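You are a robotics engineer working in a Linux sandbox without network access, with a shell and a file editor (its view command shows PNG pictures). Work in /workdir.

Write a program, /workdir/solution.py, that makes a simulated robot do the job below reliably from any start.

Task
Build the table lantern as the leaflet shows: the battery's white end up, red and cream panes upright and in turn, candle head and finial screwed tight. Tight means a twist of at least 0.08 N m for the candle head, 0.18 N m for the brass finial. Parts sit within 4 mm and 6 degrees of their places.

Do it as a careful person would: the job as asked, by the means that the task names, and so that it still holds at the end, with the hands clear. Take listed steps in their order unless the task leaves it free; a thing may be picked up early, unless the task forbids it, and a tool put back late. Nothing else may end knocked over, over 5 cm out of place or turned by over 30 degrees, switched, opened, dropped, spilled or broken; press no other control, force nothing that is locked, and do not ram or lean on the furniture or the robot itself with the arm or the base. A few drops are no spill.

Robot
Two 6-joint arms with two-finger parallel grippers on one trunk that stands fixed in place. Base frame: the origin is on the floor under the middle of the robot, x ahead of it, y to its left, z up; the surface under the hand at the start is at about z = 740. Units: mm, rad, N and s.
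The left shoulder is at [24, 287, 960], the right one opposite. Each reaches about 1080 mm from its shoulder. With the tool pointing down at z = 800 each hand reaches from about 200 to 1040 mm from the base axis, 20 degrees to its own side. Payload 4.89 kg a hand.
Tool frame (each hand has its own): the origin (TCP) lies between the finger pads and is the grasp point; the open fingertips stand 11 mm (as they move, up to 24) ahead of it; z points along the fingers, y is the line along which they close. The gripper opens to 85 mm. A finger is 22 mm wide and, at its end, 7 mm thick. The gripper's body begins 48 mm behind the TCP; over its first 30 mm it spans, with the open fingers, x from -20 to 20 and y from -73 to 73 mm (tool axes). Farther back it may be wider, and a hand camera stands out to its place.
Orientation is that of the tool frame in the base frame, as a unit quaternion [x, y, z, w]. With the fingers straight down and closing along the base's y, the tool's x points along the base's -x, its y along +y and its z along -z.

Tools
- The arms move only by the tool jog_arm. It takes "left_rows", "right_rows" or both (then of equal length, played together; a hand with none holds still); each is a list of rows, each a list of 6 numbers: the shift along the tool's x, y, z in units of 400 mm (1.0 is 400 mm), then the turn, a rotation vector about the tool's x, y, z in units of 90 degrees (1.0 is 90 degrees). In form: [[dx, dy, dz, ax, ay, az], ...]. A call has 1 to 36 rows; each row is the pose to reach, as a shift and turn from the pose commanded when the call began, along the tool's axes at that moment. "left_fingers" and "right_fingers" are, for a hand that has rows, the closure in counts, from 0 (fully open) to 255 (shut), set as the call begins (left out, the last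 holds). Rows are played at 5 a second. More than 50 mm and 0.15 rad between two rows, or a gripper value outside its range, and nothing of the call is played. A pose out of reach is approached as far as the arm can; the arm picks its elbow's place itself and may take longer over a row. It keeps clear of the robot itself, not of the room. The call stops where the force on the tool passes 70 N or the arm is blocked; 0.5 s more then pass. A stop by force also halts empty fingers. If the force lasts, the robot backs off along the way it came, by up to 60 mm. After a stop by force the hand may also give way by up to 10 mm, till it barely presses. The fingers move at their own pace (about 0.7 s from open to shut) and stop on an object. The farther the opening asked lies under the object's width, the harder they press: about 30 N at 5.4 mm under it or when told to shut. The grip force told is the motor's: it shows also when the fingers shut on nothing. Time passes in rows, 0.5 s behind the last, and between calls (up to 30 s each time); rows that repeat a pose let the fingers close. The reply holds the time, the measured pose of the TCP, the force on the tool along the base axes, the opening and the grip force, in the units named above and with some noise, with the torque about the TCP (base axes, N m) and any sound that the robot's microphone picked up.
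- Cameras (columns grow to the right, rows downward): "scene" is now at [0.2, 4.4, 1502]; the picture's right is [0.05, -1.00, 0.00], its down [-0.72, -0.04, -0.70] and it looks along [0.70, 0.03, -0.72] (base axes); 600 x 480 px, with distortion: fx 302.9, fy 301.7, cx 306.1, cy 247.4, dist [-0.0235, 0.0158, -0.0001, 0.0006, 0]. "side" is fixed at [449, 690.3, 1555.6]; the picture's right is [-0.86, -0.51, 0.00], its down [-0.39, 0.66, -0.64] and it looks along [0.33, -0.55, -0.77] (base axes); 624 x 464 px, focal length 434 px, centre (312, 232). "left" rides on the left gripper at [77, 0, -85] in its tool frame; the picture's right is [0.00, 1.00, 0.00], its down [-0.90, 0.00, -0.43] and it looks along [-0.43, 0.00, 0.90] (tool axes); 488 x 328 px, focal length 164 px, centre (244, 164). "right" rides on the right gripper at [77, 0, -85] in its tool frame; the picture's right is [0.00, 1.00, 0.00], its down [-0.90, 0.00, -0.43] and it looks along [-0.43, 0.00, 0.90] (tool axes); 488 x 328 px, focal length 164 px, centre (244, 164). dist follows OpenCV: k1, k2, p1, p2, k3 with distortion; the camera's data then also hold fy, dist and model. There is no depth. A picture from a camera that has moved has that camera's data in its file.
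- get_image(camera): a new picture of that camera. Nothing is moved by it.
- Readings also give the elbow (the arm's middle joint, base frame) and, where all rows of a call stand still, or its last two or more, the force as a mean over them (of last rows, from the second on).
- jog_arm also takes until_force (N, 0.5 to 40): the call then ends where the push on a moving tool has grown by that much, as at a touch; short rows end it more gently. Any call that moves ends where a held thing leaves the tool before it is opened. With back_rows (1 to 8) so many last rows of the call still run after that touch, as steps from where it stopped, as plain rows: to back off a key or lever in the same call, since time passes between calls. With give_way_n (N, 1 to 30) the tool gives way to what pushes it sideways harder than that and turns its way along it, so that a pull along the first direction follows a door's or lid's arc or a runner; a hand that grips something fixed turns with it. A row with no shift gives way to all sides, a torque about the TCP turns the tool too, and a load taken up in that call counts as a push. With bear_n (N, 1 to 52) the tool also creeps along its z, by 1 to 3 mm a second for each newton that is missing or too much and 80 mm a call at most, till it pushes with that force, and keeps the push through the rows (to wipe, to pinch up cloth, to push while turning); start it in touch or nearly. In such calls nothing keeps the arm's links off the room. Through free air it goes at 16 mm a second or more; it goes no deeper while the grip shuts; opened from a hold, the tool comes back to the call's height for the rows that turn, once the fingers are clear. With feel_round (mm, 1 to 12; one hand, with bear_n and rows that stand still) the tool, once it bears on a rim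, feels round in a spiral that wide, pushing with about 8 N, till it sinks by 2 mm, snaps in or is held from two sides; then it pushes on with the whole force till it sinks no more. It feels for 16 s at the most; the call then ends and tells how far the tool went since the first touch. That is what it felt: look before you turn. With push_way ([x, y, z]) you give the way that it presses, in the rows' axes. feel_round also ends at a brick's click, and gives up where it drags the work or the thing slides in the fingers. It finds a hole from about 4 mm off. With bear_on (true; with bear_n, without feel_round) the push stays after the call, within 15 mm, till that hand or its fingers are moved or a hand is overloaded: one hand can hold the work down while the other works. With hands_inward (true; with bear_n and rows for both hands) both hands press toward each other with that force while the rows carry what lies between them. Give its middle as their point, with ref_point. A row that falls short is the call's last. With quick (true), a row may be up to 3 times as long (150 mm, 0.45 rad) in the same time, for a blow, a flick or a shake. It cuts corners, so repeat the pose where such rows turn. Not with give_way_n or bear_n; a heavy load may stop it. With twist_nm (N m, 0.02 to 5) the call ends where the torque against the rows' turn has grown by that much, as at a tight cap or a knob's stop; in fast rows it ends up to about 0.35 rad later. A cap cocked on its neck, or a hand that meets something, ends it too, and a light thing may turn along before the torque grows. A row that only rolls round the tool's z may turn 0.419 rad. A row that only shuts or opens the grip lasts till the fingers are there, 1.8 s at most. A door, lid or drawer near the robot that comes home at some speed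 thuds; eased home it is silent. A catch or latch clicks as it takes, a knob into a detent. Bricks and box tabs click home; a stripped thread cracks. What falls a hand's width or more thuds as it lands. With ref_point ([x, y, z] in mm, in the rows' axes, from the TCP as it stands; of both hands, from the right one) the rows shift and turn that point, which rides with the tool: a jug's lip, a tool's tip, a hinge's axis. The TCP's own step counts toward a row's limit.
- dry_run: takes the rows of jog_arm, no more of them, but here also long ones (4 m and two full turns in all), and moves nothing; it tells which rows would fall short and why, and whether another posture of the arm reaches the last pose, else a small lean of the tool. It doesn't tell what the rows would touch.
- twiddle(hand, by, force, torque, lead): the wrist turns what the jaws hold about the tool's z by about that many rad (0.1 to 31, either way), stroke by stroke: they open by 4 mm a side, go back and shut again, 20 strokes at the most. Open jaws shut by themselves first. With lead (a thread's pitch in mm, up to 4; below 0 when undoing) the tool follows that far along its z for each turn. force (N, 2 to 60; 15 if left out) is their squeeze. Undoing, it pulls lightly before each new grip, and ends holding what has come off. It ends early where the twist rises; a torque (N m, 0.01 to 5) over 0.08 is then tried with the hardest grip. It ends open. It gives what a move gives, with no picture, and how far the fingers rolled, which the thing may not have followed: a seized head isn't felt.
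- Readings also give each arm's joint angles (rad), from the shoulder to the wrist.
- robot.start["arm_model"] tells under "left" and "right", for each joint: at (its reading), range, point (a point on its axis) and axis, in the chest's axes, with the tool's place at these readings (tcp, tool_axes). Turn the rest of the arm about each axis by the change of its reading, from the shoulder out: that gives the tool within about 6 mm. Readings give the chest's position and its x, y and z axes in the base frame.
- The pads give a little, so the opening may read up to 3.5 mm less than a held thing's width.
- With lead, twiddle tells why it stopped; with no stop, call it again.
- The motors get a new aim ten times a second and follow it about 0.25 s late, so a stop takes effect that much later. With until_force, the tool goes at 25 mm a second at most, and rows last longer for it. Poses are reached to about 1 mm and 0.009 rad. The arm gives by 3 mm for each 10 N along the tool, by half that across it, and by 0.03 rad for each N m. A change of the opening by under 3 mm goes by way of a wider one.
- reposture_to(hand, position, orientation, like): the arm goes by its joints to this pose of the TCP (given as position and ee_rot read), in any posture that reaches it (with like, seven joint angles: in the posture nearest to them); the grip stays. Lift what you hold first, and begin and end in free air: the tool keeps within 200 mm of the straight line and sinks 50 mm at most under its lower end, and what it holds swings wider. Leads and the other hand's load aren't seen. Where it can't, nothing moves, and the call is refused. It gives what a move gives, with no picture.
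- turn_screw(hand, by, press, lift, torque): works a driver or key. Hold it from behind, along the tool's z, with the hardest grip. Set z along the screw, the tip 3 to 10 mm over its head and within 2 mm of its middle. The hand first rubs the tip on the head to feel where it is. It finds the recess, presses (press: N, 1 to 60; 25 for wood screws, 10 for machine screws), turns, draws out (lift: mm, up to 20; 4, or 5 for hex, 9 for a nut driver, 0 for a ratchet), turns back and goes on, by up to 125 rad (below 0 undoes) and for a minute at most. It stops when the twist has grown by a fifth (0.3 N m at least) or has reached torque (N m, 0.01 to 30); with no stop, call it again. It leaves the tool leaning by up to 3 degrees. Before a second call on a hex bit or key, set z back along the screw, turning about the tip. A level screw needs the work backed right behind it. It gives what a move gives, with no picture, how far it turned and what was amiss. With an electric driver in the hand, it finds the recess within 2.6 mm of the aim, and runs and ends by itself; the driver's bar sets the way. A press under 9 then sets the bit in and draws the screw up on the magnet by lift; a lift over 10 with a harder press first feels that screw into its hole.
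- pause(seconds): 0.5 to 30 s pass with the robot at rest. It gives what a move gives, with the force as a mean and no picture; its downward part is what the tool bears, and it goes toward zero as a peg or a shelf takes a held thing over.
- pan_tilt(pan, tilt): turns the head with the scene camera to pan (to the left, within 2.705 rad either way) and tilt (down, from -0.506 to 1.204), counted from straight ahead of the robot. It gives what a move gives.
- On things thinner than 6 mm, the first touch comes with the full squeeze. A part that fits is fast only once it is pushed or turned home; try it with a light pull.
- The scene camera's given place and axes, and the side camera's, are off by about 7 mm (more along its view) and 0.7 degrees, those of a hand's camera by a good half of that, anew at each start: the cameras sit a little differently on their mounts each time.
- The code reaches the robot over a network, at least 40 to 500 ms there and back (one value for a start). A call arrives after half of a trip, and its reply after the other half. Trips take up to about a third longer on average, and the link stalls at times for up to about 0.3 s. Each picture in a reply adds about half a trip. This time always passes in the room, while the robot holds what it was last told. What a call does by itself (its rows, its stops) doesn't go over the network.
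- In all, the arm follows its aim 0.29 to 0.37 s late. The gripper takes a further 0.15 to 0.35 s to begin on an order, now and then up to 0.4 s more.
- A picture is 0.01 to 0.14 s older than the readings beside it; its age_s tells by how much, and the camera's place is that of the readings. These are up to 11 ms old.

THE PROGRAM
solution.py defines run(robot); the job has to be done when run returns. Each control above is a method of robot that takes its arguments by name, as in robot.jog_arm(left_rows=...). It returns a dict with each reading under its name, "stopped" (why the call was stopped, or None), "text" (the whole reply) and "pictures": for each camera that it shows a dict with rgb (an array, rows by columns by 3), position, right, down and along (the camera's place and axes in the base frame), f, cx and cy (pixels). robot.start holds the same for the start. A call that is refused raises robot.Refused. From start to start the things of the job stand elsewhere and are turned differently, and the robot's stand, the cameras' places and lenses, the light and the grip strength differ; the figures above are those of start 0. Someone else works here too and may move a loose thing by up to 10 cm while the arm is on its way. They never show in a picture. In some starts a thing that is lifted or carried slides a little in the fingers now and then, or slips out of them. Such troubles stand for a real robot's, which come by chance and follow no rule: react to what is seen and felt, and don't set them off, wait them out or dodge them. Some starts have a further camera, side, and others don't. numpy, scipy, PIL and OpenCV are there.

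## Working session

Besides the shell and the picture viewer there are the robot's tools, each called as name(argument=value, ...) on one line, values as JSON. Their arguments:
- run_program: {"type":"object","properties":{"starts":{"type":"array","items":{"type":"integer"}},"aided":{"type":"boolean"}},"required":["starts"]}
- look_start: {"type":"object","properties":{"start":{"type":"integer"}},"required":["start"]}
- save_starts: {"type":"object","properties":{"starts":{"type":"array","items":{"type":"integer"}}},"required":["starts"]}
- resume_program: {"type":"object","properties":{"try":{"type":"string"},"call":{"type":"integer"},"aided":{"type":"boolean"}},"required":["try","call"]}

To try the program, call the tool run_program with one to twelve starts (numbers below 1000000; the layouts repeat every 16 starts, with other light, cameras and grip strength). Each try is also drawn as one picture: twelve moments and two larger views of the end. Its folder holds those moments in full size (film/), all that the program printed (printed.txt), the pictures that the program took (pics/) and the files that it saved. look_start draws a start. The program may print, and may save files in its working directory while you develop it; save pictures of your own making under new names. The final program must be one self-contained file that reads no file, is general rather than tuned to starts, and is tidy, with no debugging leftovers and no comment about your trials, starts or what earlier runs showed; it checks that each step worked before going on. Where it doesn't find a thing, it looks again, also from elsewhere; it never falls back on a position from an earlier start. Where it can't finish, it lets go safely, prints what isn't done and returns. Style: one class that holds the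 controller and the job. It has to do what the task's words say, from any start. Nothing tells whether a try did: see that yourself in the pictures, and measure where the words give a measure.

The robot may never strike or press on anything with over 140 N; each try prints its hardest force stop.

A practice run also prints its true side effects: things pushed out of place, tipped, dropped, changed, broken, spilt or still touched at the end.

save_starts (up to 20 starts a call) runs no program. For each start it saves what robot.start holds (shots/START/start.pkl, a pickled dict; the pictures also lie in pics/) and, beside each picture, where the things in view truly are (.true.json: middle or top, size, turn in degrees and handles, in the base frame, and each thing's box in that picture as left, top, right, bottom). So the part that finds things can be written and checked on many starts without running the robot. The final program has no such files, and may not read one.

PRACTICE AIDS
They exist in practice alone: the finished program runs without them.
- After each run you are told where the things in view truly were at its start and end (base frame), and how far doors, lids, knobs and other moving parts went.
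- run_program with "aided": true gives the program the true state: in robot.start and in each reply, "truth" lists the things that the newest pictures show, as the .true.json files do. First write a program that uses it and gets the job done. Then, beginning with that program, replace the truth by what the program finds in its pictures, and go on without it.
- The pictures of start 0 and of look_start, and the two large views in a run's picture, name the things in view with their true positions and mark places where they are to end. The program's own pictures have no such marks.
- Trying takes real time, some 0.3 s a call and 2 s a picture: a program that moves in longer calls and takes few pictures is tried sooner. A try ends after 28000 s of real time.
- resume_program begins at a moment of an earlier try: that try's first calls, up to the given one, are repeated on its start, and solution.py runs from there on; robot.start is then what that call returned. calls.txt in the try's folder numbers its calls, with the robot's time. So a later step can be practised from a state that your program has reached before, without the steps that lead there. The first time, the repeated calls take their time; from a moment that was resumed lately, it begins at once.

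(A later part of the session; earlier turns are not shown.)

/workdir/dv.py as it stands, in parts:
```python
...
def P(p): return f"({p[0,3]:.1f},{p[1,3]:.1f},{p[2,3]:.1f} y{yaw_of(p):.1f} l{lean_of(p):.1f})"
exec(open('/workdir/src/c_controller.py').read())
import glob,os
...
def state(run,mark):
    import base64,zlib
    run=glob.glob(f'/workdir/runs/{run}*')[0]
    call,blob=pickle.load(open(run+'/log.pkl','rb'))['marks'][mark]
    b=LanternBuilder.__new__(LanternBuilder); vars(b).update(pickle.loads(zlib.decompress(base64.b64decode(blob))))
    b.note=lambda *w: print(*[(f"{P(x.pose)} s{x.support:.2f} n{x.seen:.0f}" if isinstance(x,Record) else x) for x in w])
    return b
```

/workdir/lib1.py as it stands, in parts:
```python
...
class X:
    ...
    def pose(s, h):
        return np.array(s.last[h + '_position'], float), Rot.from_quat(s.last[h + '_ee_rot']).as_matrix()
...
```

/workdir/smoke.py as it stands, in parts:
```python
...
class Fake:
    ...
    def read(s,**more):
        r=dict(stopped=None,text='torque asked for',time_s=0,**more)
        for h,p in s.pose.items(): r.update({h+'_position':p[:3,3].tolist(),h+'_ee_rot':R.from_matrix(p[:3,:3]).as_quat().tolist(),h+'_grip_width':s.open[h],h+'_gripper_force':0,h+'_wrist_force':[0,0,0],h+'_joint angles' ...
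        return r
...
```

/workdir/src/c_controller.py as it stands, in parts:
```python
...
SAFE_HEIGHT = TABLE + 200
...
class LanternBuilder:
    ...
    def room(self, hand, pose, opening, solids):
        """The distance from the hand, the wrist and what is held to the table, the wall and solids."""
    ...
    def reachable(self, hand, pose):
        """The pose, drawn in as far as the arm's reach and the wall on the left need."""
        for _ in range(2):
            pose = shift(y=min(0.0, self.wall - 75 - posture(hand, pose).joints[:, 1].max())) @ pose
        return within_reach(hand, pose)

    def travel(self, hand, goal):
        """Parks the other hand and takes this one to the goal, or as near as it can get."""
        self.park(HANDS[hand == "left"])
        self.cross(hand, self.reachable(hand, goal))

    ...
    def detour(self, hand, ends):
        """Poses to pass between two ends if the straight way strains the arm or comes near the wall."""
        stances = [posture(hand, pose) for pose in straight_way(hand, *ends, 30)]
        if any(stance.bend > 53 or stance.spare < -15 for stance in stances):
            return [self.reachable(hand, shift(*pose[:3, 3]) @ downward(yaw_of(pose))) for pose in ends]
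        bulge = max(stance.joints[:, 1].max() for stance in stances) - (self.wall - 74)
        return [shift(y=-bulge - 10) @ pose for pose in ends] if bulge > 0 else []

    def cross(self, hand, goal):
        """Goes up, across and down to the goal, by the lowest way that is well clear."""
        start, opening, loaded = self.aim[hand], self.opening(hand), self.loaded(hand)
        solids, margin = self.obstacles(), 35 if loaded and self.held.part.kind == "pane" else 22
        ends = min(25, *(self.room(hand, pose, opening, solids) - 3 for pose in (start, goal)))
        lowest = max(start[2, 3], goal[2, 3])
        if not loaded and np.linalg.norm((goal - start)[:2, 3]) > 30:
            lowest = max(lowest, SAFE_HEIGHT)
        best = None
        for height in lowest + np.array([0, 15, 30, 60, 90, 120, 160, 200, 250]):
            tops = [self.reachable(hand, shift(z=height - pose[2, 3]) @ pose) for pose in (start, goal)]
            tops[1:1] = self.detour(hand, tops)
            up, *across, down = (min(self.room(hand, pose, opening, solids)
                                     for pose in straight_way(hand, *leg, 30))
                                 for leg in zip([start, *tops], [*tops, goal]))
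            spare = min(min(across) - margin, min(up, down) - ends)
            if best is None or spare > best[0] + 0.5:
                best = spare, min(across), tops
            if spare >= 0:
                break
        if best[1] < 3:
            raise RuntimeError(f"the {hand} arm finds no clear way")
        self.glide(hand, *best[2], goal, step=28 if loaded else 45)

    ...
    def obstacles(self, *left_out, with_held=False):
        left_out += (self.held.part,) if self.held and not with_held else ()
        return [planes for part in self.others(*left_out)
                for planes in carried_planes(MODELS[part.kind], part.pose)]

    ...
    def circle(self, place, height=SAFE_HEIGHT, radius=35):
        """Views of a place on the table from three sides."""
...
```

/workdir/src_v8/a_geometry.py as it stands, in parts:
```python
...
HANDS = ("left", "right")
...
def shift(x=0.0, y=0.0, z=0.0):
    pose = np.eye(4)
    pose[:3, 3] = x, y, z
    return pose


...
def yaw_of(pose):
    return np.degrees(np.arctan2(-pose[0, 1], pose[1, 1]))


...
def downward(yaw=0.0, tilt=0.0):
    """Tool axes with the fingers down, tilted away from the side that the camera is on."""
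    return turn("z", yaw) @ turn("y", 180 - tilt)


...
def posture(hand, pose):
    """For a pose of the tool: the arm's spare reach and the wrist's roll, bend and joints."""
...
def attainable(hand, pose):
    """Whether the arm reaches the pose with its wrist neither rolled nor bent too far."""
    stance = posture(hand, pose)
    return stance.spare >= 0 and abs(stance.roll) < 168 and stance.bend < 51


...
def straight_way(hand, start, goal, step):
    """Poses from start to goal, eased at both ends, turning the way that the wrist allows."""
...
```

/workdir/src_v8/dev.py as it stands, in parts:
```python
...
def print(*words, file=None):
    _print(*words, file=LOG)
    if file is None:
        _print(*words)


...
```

run_program(starts=[93,94,95,96,97,98], aided=true)

```text
start 93: the program ran to its end; ended at 2298 s after 804 calls; force stops 0; side effects: none; picture: runs/034_start93/film.png
truly, at the start (base frame, mm): lantern base middle [790.0, 136.0, 772.0], turned 158.0 degrees; lantern post middle [834.0, 437.0, 817.0], turned -178.0 degrees; red lantern pane middle [888.0, -42.0, 808.0], turned -16.0 degrees; lantern post middle [837.0, 368.0, 817.0], turned -178.0 degrees; cream lantern pane middle [859.0, -143.0, 808.0], turned -16.0 degrees; lantern post middle [840.0, 298.0, 817.0], turned -178.0 degrees; red lantern pane middle [878.0, -76.0, 808.0], turned -16.0 degrees; lantern post middle [888.0, 440.0, 817.0], turned -178.0 degrees; cream lantern pane middle [850.0, -177.0, 808.0], turned -16.0 degrees; lantern post middle [891.0, 370.0, 817.0], turned -178.0 degrees; red lantern pane middle [869.0, -110.0, 808.0], turned -16.0 degrees; lantern post middle [894.0, 300.0, 817.0], turned -178.0 degrees; cream lantern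 pane middle [840.0, -211.0, 808.0], turned -16.0 degrees; blue battery middle [968.0, 458.0, 764.0], turned -47.0 degrees; frosted chimney middle [626.0, 87.0, 790.0], turned 2.0 degrees; lantern crown middle [677.0, 403.0, 779.0], turned -79.0 degrees
truly, at the end (base frame, mm): lantern base middle [696.0, 26.0, 772.0], turned 142.0 degrees; lantern post middle [706.0, 95.0, 821.0], turned 81.0 degrees; red lantern pane middle [757.0, 17.0, 828.0], turned 82.0 degrees; lantern post middle [760.0, 52.0, 821.0], turned 21.0 degrees; cream lantern pane middle [734.0, 75.0, 828.0], turned -37.0 degrees; lantern post middle [751.0, -17.0, 821.0], turned -38.0 degrees; red lantern pane middle [673.0, 83.0, 829.0], turned 22.0 degrees; lantern post middle [686.0, -43.0, 821.0], turned -98.0 degrees; cream lantern pane middle [635.0, 35.0, 828.0], turned 83.0 degrees; lantern post middle [631.0, 0.0, 821.0], turned -158.0 degrees; red lantern pane middle [658.0, -22.0, 829.0], turned -38.0 degrees; lantern post middle [641.0, 69.0, 821.0], turned 142.0 degrees; cream lantern pane middle [719.0, -31.0, 829.0], turned 22.0 degrees; blue battery middle [695.0, 26.0, 797.0], turned -55.0 degrees; frosted chimney middle [696.0, 27.0, 816.0], turned -1.0 degrees; lantern crown middle [696.0, 26.0, 921.0], turned -101.0 degrees
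the candle head was dropped on purpose; looking again
the chimney was dropped on purpose; looking again
the crown was dropped on purpose; looking again
The lantern is built.
DONE 804 cpu 280

start 94: the program ran to its end; ended at 2932 s after 1092 calls; force stops 0; side effects: none; picture: runs/034_start94/film.png
truly, at the start (base frame, mm): lantern base middle [840.0, 106.0, 772.0], turned 176.0 degrees; lantern post middle [887.0, 418.0, 817.0], turned -177.0 degrees; red lantern pane middle [936.0, -95.0, 808.0], turned -12.0 degrees; lantern post middle [890.0, 348.0, 817.0], turned -177.0 degrees; cream lantern pane middle [915.0, -198.0, 808.0], turned -12.0 degrees; lantern post middle [894.0, 278.0, 817.0], turned -177.0 degrees; red lantern pane middle [929.0, -130.0, 808.0], turned -12.0 degrees; lantern post middle [941.0, 420.0, 817.0], turned -177.0 degrees; cream lantern pane middle [907.0, -232.0, 808.0], turned -12.0 degrees; lantern post middle [944.0, 350.0, 817.0], turned -177.0 degrees; red lantern pane middle [922.0, -164.0, 808.0], turned -12.0 degrees; lantern post middle [948.0, 280.0, 817.0], turned -177.0 degrees; cream lantern pane middle [900.0, -267.0, 808.0], turned -12.0 degrees; blue battery middle [677.0, 555.0, 764.0], turned 98.0 degrees; frosted chimney middle [632.0, 155.0, 790.0], turned -96.0 degrees; lantern crown middle [728.0, 363.0, 779.0], turned 179.0 degrees
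truly, at the end (base frame, mm): lantern base middle [701.0, 30.0, 772.0], turned 145.0 degrees; lantern post middle [707.0, 99.0, 821.0], turned 85.0 degrees; red lantern pane middle [763.0, 25.0, 828.0], turned 86.0 degrees; lantern post middle [764.0, 60.0, 821.0], turned 25.0 degrees; cream lantern pane middle [736.0, 81.0, 828.0], turned -35.0 degrees; lantern post middle [758.0, -10.0, 821.0], turned -35.0 degrees; red lantern pane middle [675.0, 86.0, 829.0], turned 25.0 degrees; lantern post middle [695.0, -39.0, 821.0], turned -94.0 degrees; cream lantern pane middle [639.0, 36.0, 828.0], turned 86.0 degrees; lantern post middle [638.0, 0.0, 821.0], turned -154.0 degrees; red lantern pane middle [666.0, -20.0, 829.0], turned -35.0 degrees; lantern post middle [644.0, 70.0, 821.0], turned 146.0 degrees; cream lantern pane middle [727.0, -26.0, 828.0], turned 25.0 degrees; blue battery middle [700.0, 30.0, 797.0], turned -9.0 degrees; frosted chimney middle [702.0, 30.0, 816.0], turned -98.0 degrees; lantern crown middle [701.0, 30.0, 921.0], turned 142.0 degrees
the battery was dropped on purpose; looking again
the candle head was dropped on purpose; looking again
the candle head has moved; looking again
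the chimney was dropped on purpose; looking again
the crown was dropped on purpose; looking again
the roof was dropped on purpose; looking again
the finial was dropped on purpose; looking again
The lantern is built.
DONE 1092 cpu 627

start 95: the program ran to its end; ended at 1893 s after 743 calls; force stops 0; side effects: none; picture: runs/034_start95/film.png
truly, at the start (base frame, mm): lantern base middle [771.0, 184.0, 772.0], turned -177.0 degrees; lantern post middle [815.0, 508.0, 817.0], turned -175.0 degrees; red lantern pane middle [794.0, 58.0, 808.0], turned 4.0 degrees; lantern post middle [821.0, 438.0, 817.0], turned -175.0 degrees; cream lantern pane middle [801.0, -47.0, 808.0], turned 4.0 degrees; lantern post middle [826.0, 369.0, 817.0], turned -175.0 degrees; red lantern pane middle [796.0, 23.0, 808.0], turned 4.0 degrees; lantern post middle [869.0, 512.0, 817.0], turned -175.0 degrees; cream lantern pane middle [804.0, -82.0, 808.0], turned 4.0 degrees; lantern post middle [875.0, 443.0, 817.0], turned -175.0 degrees; red lantern pane middle [799.0, -12.0, 808.0], turned 4.0 degrees; lantern post middle [880.0, 373.0, 817.0], turned -175.0 degrees; cream lantern pane middle [806.0, -117.0, 808.0], turned 4.0 degrees; blue battery middle [634.0, 534.0, 764.0], turned -97.0 degrees; frosted chimney middle [618.0, 67.0, 790.0], turned -68.0 degrees; lantern crown middle [665.0, 382.0, 779.0], turned -174.0 degrees
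truly, at the end (base frame, mm): lantern base middle [648.0, 96.0, 772.0], turned 160.0 degrees; lantern post middle [637.0, 165.0, 821.0], turned 100.0 degrees; red lantern pane middle [710.0, 107.0, 828.0], turned -80.0 degrees; lantern post middle [702.0, 141.0, 821.0], turned 39.0 degrees; cream lantern pane middle [670.0, 155.0, 829.0], turned -21.0 degrees; lantern post middle [714.0, 72.0, 821.0], turned -21.0 degrees; red lantern pane middle [609.0, 145.0, 828.0], turned 40.0 degrees; lantern post middle [660.0, 27.0, 821.0], turned -81.0 degrees; cream lantern pane middle [587.0, 86.0, 828.0], turned 100.0 degrees; lantern post middle [595.0, 51.0, 821.0], turned -141.0 degrees; red lantern pane middle [627.0, 38.0, 829.0], turned -21.0 degrees; lantern post middle [583.0, 120.0, 821.0], turned 159.0 degrees; cream lantern pane middle [688.0, 48.0, 828.0], turned 39.0 degrees; blue battery middle [648.0, 96.0, 797.0], turned -135.0 degrees; frosted chimney middle [648.0, 97.0, 816.0], turned -87.0 degrees; lantern crown middle [648.0, 96.0, 921.0], turned 158.0 degrees
the battery was dropped on purpose; looking again
the candle head was dropped on purpose; looking again
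the chimney was dropped on purpose; looking again
the crown was dropped on purpose; looking again
The lantern is built.
DONE 743 cpu 264

start 96: the program ran to its end; ended at 2805 s after 893 calls; force stops 0; side effects: none; picture: runs/034_start96/film.png
truly, at the start (base frame, mm): lantern base middle [824.0, 188.0, 772.0], turned 15.0 degrees; lantern post middle [831.0, 492.0, 817.0], turned 179.0 degrees; red lantern pane middle [857.0, 36.0, 808.0], turned -2.0 degrees; lantern post middle [829.0, 422.0, 817.0], turned 179.0 degrees; cream lantern pane middle [853.0, -69.0, 808.0], turned -2.0 degrees; lantern post middle [827.0, 352.0, 817.0], turned 179.0 degrees; red lantern pane middle [856.0, 1.0, 808.0], turned -2.0 degrees; lantern post middle [885.0, 491.0, 817.0], turned 179.0 degrees; cream lantern pane middle [852.0, -104.0, 808.0], turned -2.0 degrees; lantern post middle [883.0, 421.0, 817.0], turned 179.0 degrees; red lantern pane middle [855.0, -34.0, 808.0], turned -2.0 degrees; lantern post middle [881.0, 351.0, 817.0], turned 179.0 degrees; cream lantern pane middle [851.0, -139.0, 808.0], turned -2.0 degrees; blue battery middle [986.0, 448.0, 764.0], turned -65.0 degrees; frosted chimney middle [614.0, 111.0, 790.0], turned 4.0 degrees; lantern crown middle [652.0, 408.0, 779.0], turned -94.0 degrees
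truly, at the end (base frame, mm): lantern base middle [667.0, -21.0, 772.0], turned -31.0 degrees; lantern post middle [667.0, 49.0, 821.0], turned 89.0 degrees; red lantern pane middle [729.0, -21.0, 829.0], turned -90.0 degrees; lantern post middle [728.0, 13.0, 821.0], turned 30.0 degrees; cream lantern pane middle [698.0, 33.0, 828.0], turned -30.0 degrees; lantern post middle [727.0, -56.0, 821.0], turned -31.0 degrees; red lantern pane middle [636.0, 34.0, 829.0], turned 29.0 degrees; lantern post middle [666.0, -91.0, 821.0], turned -90.0 degrees; cream lantern pane middle [604.0, -19.0, 828.0], turned 90.0 degrees; lantern post middle [606.0, -55.0, 821.0], turned -151.0 degrees; red lantern pane middle [635.0, -74.0, 828.0], turned -30.0 degrees; lantern post middle [606.0, 15.0, 821.0], turned 149.0 degrees; cream lantern pane middle [698.0, -75.0, 828.0], turned 30.0 degrees; blue battery middle [666.0, -20.0, 797.0], turned -38.0 degrees; frosted chimney middle [667.0, -20.0, 816.0], turned -140.0 degrees; lantern crown middle [667.0, -21.0, 921.0], turned -153.0 degrees
the candle head was dropped on purpose; looking again
the chimney was dropped on purpose; looking again
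the post slipped out of the fingers; looking again
the crown was dropped on purpose; looking again
the finial was dropped on purpose; looking again
the finial was missed; looking again
the finial slipped out of the fingers; looking again
The lantern is built.
DONE 893 cpu 506

start 97: the program ran to its end; ended at 695 s after 232 calls; force stops 0; side effects: none; picture: runs/034_start97/film.png
truly, at the start (base frame, mm): lantern base middle [664.0, 50.0, 772.0], turned 105.0 degrees; lantern post middle [796.0, 359.0, 817.0], turned 172.0 degrees; red lantern pane middle [800.0, -130.0, 808.0], turned 10.0 degrees; lantern post middle [786.0, 290.0, 817.0], turned 172.0 degrees; cream lantern pane middle [818.0, -233.0, 808.0], turned 10.0 degrees; lantern post middle [775.0, 220.0, 817.0], turned 172.0 degrees; red lantern pane middle [806.0, -164.0, 808.0], turned 10.0 degrees; lantern post middle [849.0, 351.0, 817.0], turned 172.0 degrees; cream lantern pane middle [824.0, -267.0, 808.0], turned 10.0 degrees; lantern post middle [839.0, 282.0, 817.0], turned 172.0 degrees; red lantern pane middle [812.0, -199.0, 808.0], turned 10.0 degrees; lantern post middle [829.0, 212.0, 817.0], turned 172.0 degrees; cream lantern pane middle [830.0, -302.0, 808.0], turned 10.0 degrees; blue battery middle [749.0, 432.0, 764.0], turned 3.0 degrees; frosted chimney middle [598.0, -125.0, 790.0], turned 60.0 degrees; lantern crown middle [603.0, 286.0, 779.0], turned -177.0 degrees
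truly, at the end (base frame, mm): lantern base middle [669.0, 50.0, 772.0], turned 97.0 degrees; lantern post middle [796.0, 359.0, 817.0], turned 172.0 degrees; red lantern pane middle [800.0, -130.0, 808.0], turned 10.0 degrees; lantern post middle [786.0, 290.0, 817.0], turned 172.0 degrees; cream lantern pane middle [818.0, -233.0, 808.0], turned 10.0 degrees; lantern post middle [775.0, 220.0, 817.0], turned 172.0 degrees; red lantern pane middle [806.0, -164.0, 808.0], turned 10.0 degrees; lantern post middle [849.0, 351.0, 817.0], turned 172.0 degrees; cream lantern pane middle [824.0, -267.0, 808.0], turned 10.0 degrees; lantern post middle [839.0, 282.0, 817.0], turned 172.0 degrees; red lantern pane middle [812.0, -199.0, 808.0], turned 10.0 degrees; lantern post middle [829.0, 212.0, 817.0], turned 172.0 degrees; cream lantern pane middle [830.0, -302.0, 808.0], turned 10.0 degrees; blue battery middle [669.0, 50.0, 797.0], turned 87.0 degrees; frosted chimney middle [598.0, -125.0, 790.0], turned 60.0 degrees; lantern crown middle [603.0, 286.0, 779.0], turned -177.0 degrees
the candle head was dropped on purpose; looking again
the left arm finds no clear way; looking again
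the left arm finds no clear way; looking again
the left arm finds no clear way; looking again
the left arm finds no clear way; looking again
the left arm finds no clear way; looking again
the left arm finds no clear way; looking again
Not finished: the candle head could not be handled. Not set in: 1 x candle head, 1 x chimney, 6 x post, 6 x pane, 1 x crown, 1 x roof, 1 x finial.
DONE 232 cpu 149

start 98: the program ran to its end; ended at 2095 s after 775 calls; force stops 0; side effects: none; picture: runs/034_start98/film.png
truly, at the start (base frame, mm): lantern base middle [836.0, 143.0, 772.0], turned -92.0 degrees; lantern post middle [870.0, 507.0, 817.0], turned 179.0 degrees; red lantern pane middle [924.0, -12.0, 808.0], turned -3.0 degrees; lantern post middle [869.0, 437.0, 817.0], turned 179.0 degrees; cream lantern pane middle [918.0, -117.0, 808.0], turned -3.0 degrees; lantern post middle [868.0, 367.0, 817.0], turned 179.0 degrees; red lantern pane middle [922.0, -47.0, 808.0], turned -3.0 degrees; lantern post middle [924.0, 506.0, 817.0], turned 179.0 degrees; cream lantern pane middle [917.0, -152.0, 808.0], turned -3.0 degrees; lantern post middle [923.0, 436.0, 817.0], turned 179.0 degrees; red lantern pane middle [920.0, -82.0, 808.0], turned -3.0 degrees; lantern post middle [922.0, 366.0, 817.0], turned 179.0 degrees; cream lantern pane middle [915.0, -186.0, 808.0], turned -3.0 degrees; blue battery middle [596.0, 182.0, 764.0], turned 72.0 degrees; frosted chimney middle [699.0, 228.0, 790.0], turned -69.0 degrees; lantern crown middle [706.0, 383.0, 779.0], turned -99.0 degrees
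truly, at the end (base frame, mm): lantern base middle [700.0, 56.0, 772.0], turned -92.0 degrees; lantern post middle [702.0, 125.0, 821.0], turned 88.0 degrees; red lantern pane middle [762.0, 53.0, 828.0], turned 88.0 degrees; lantern post middle [762.0, 89.0, 821.0], turned 28.0 degrees; cream lantern pane middle [732.0, 108.0, 828.0], turned -32.0 degrees; lantern post middle [760.0, 19.0, 821.0], turned -32.0 degrees; red lantern pane middle [670.0, 111.0, 828.0], turned 28.0 degrees; lantern post middle [698.0, -14.0, 821.0], turned -91.0 degrees; cream lantern pane middle [638.0, 57.0, 828.0], turned 87.0 degrees; lantern post middle [638.0, 22.0, 821.0], turned -153.0 degrees; red lantern pane middle [667.0, 2.0, 828.0], turned -32.0 degrees; lantern post middle [640.0, 92.0, 821.0], turned 148.0 degrees; cream lantern pane middle [729.0, 1.0, 828.0], turned 27.0 degrees; blue battery middle [700.0, 56.0, 797.0], turned 51.0 degrees; frosted chimney middle [700.0, 55.0, 816.0], turned -72.0 degrees; lantern crown middle [700.0, 55.0, 921.0], turned -151.0 degrees
the battery was dropped on purpose; looking again
the candle head was dropped on purpose; looking again
the chimney was dropped on purpose; looking again
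the crown was dropped on purpose; looking again
the roof was dropped on purpose; looking again
the finial was dropped on purpose; looking again
The lantern is built.
DONE 775 cpu 266
```

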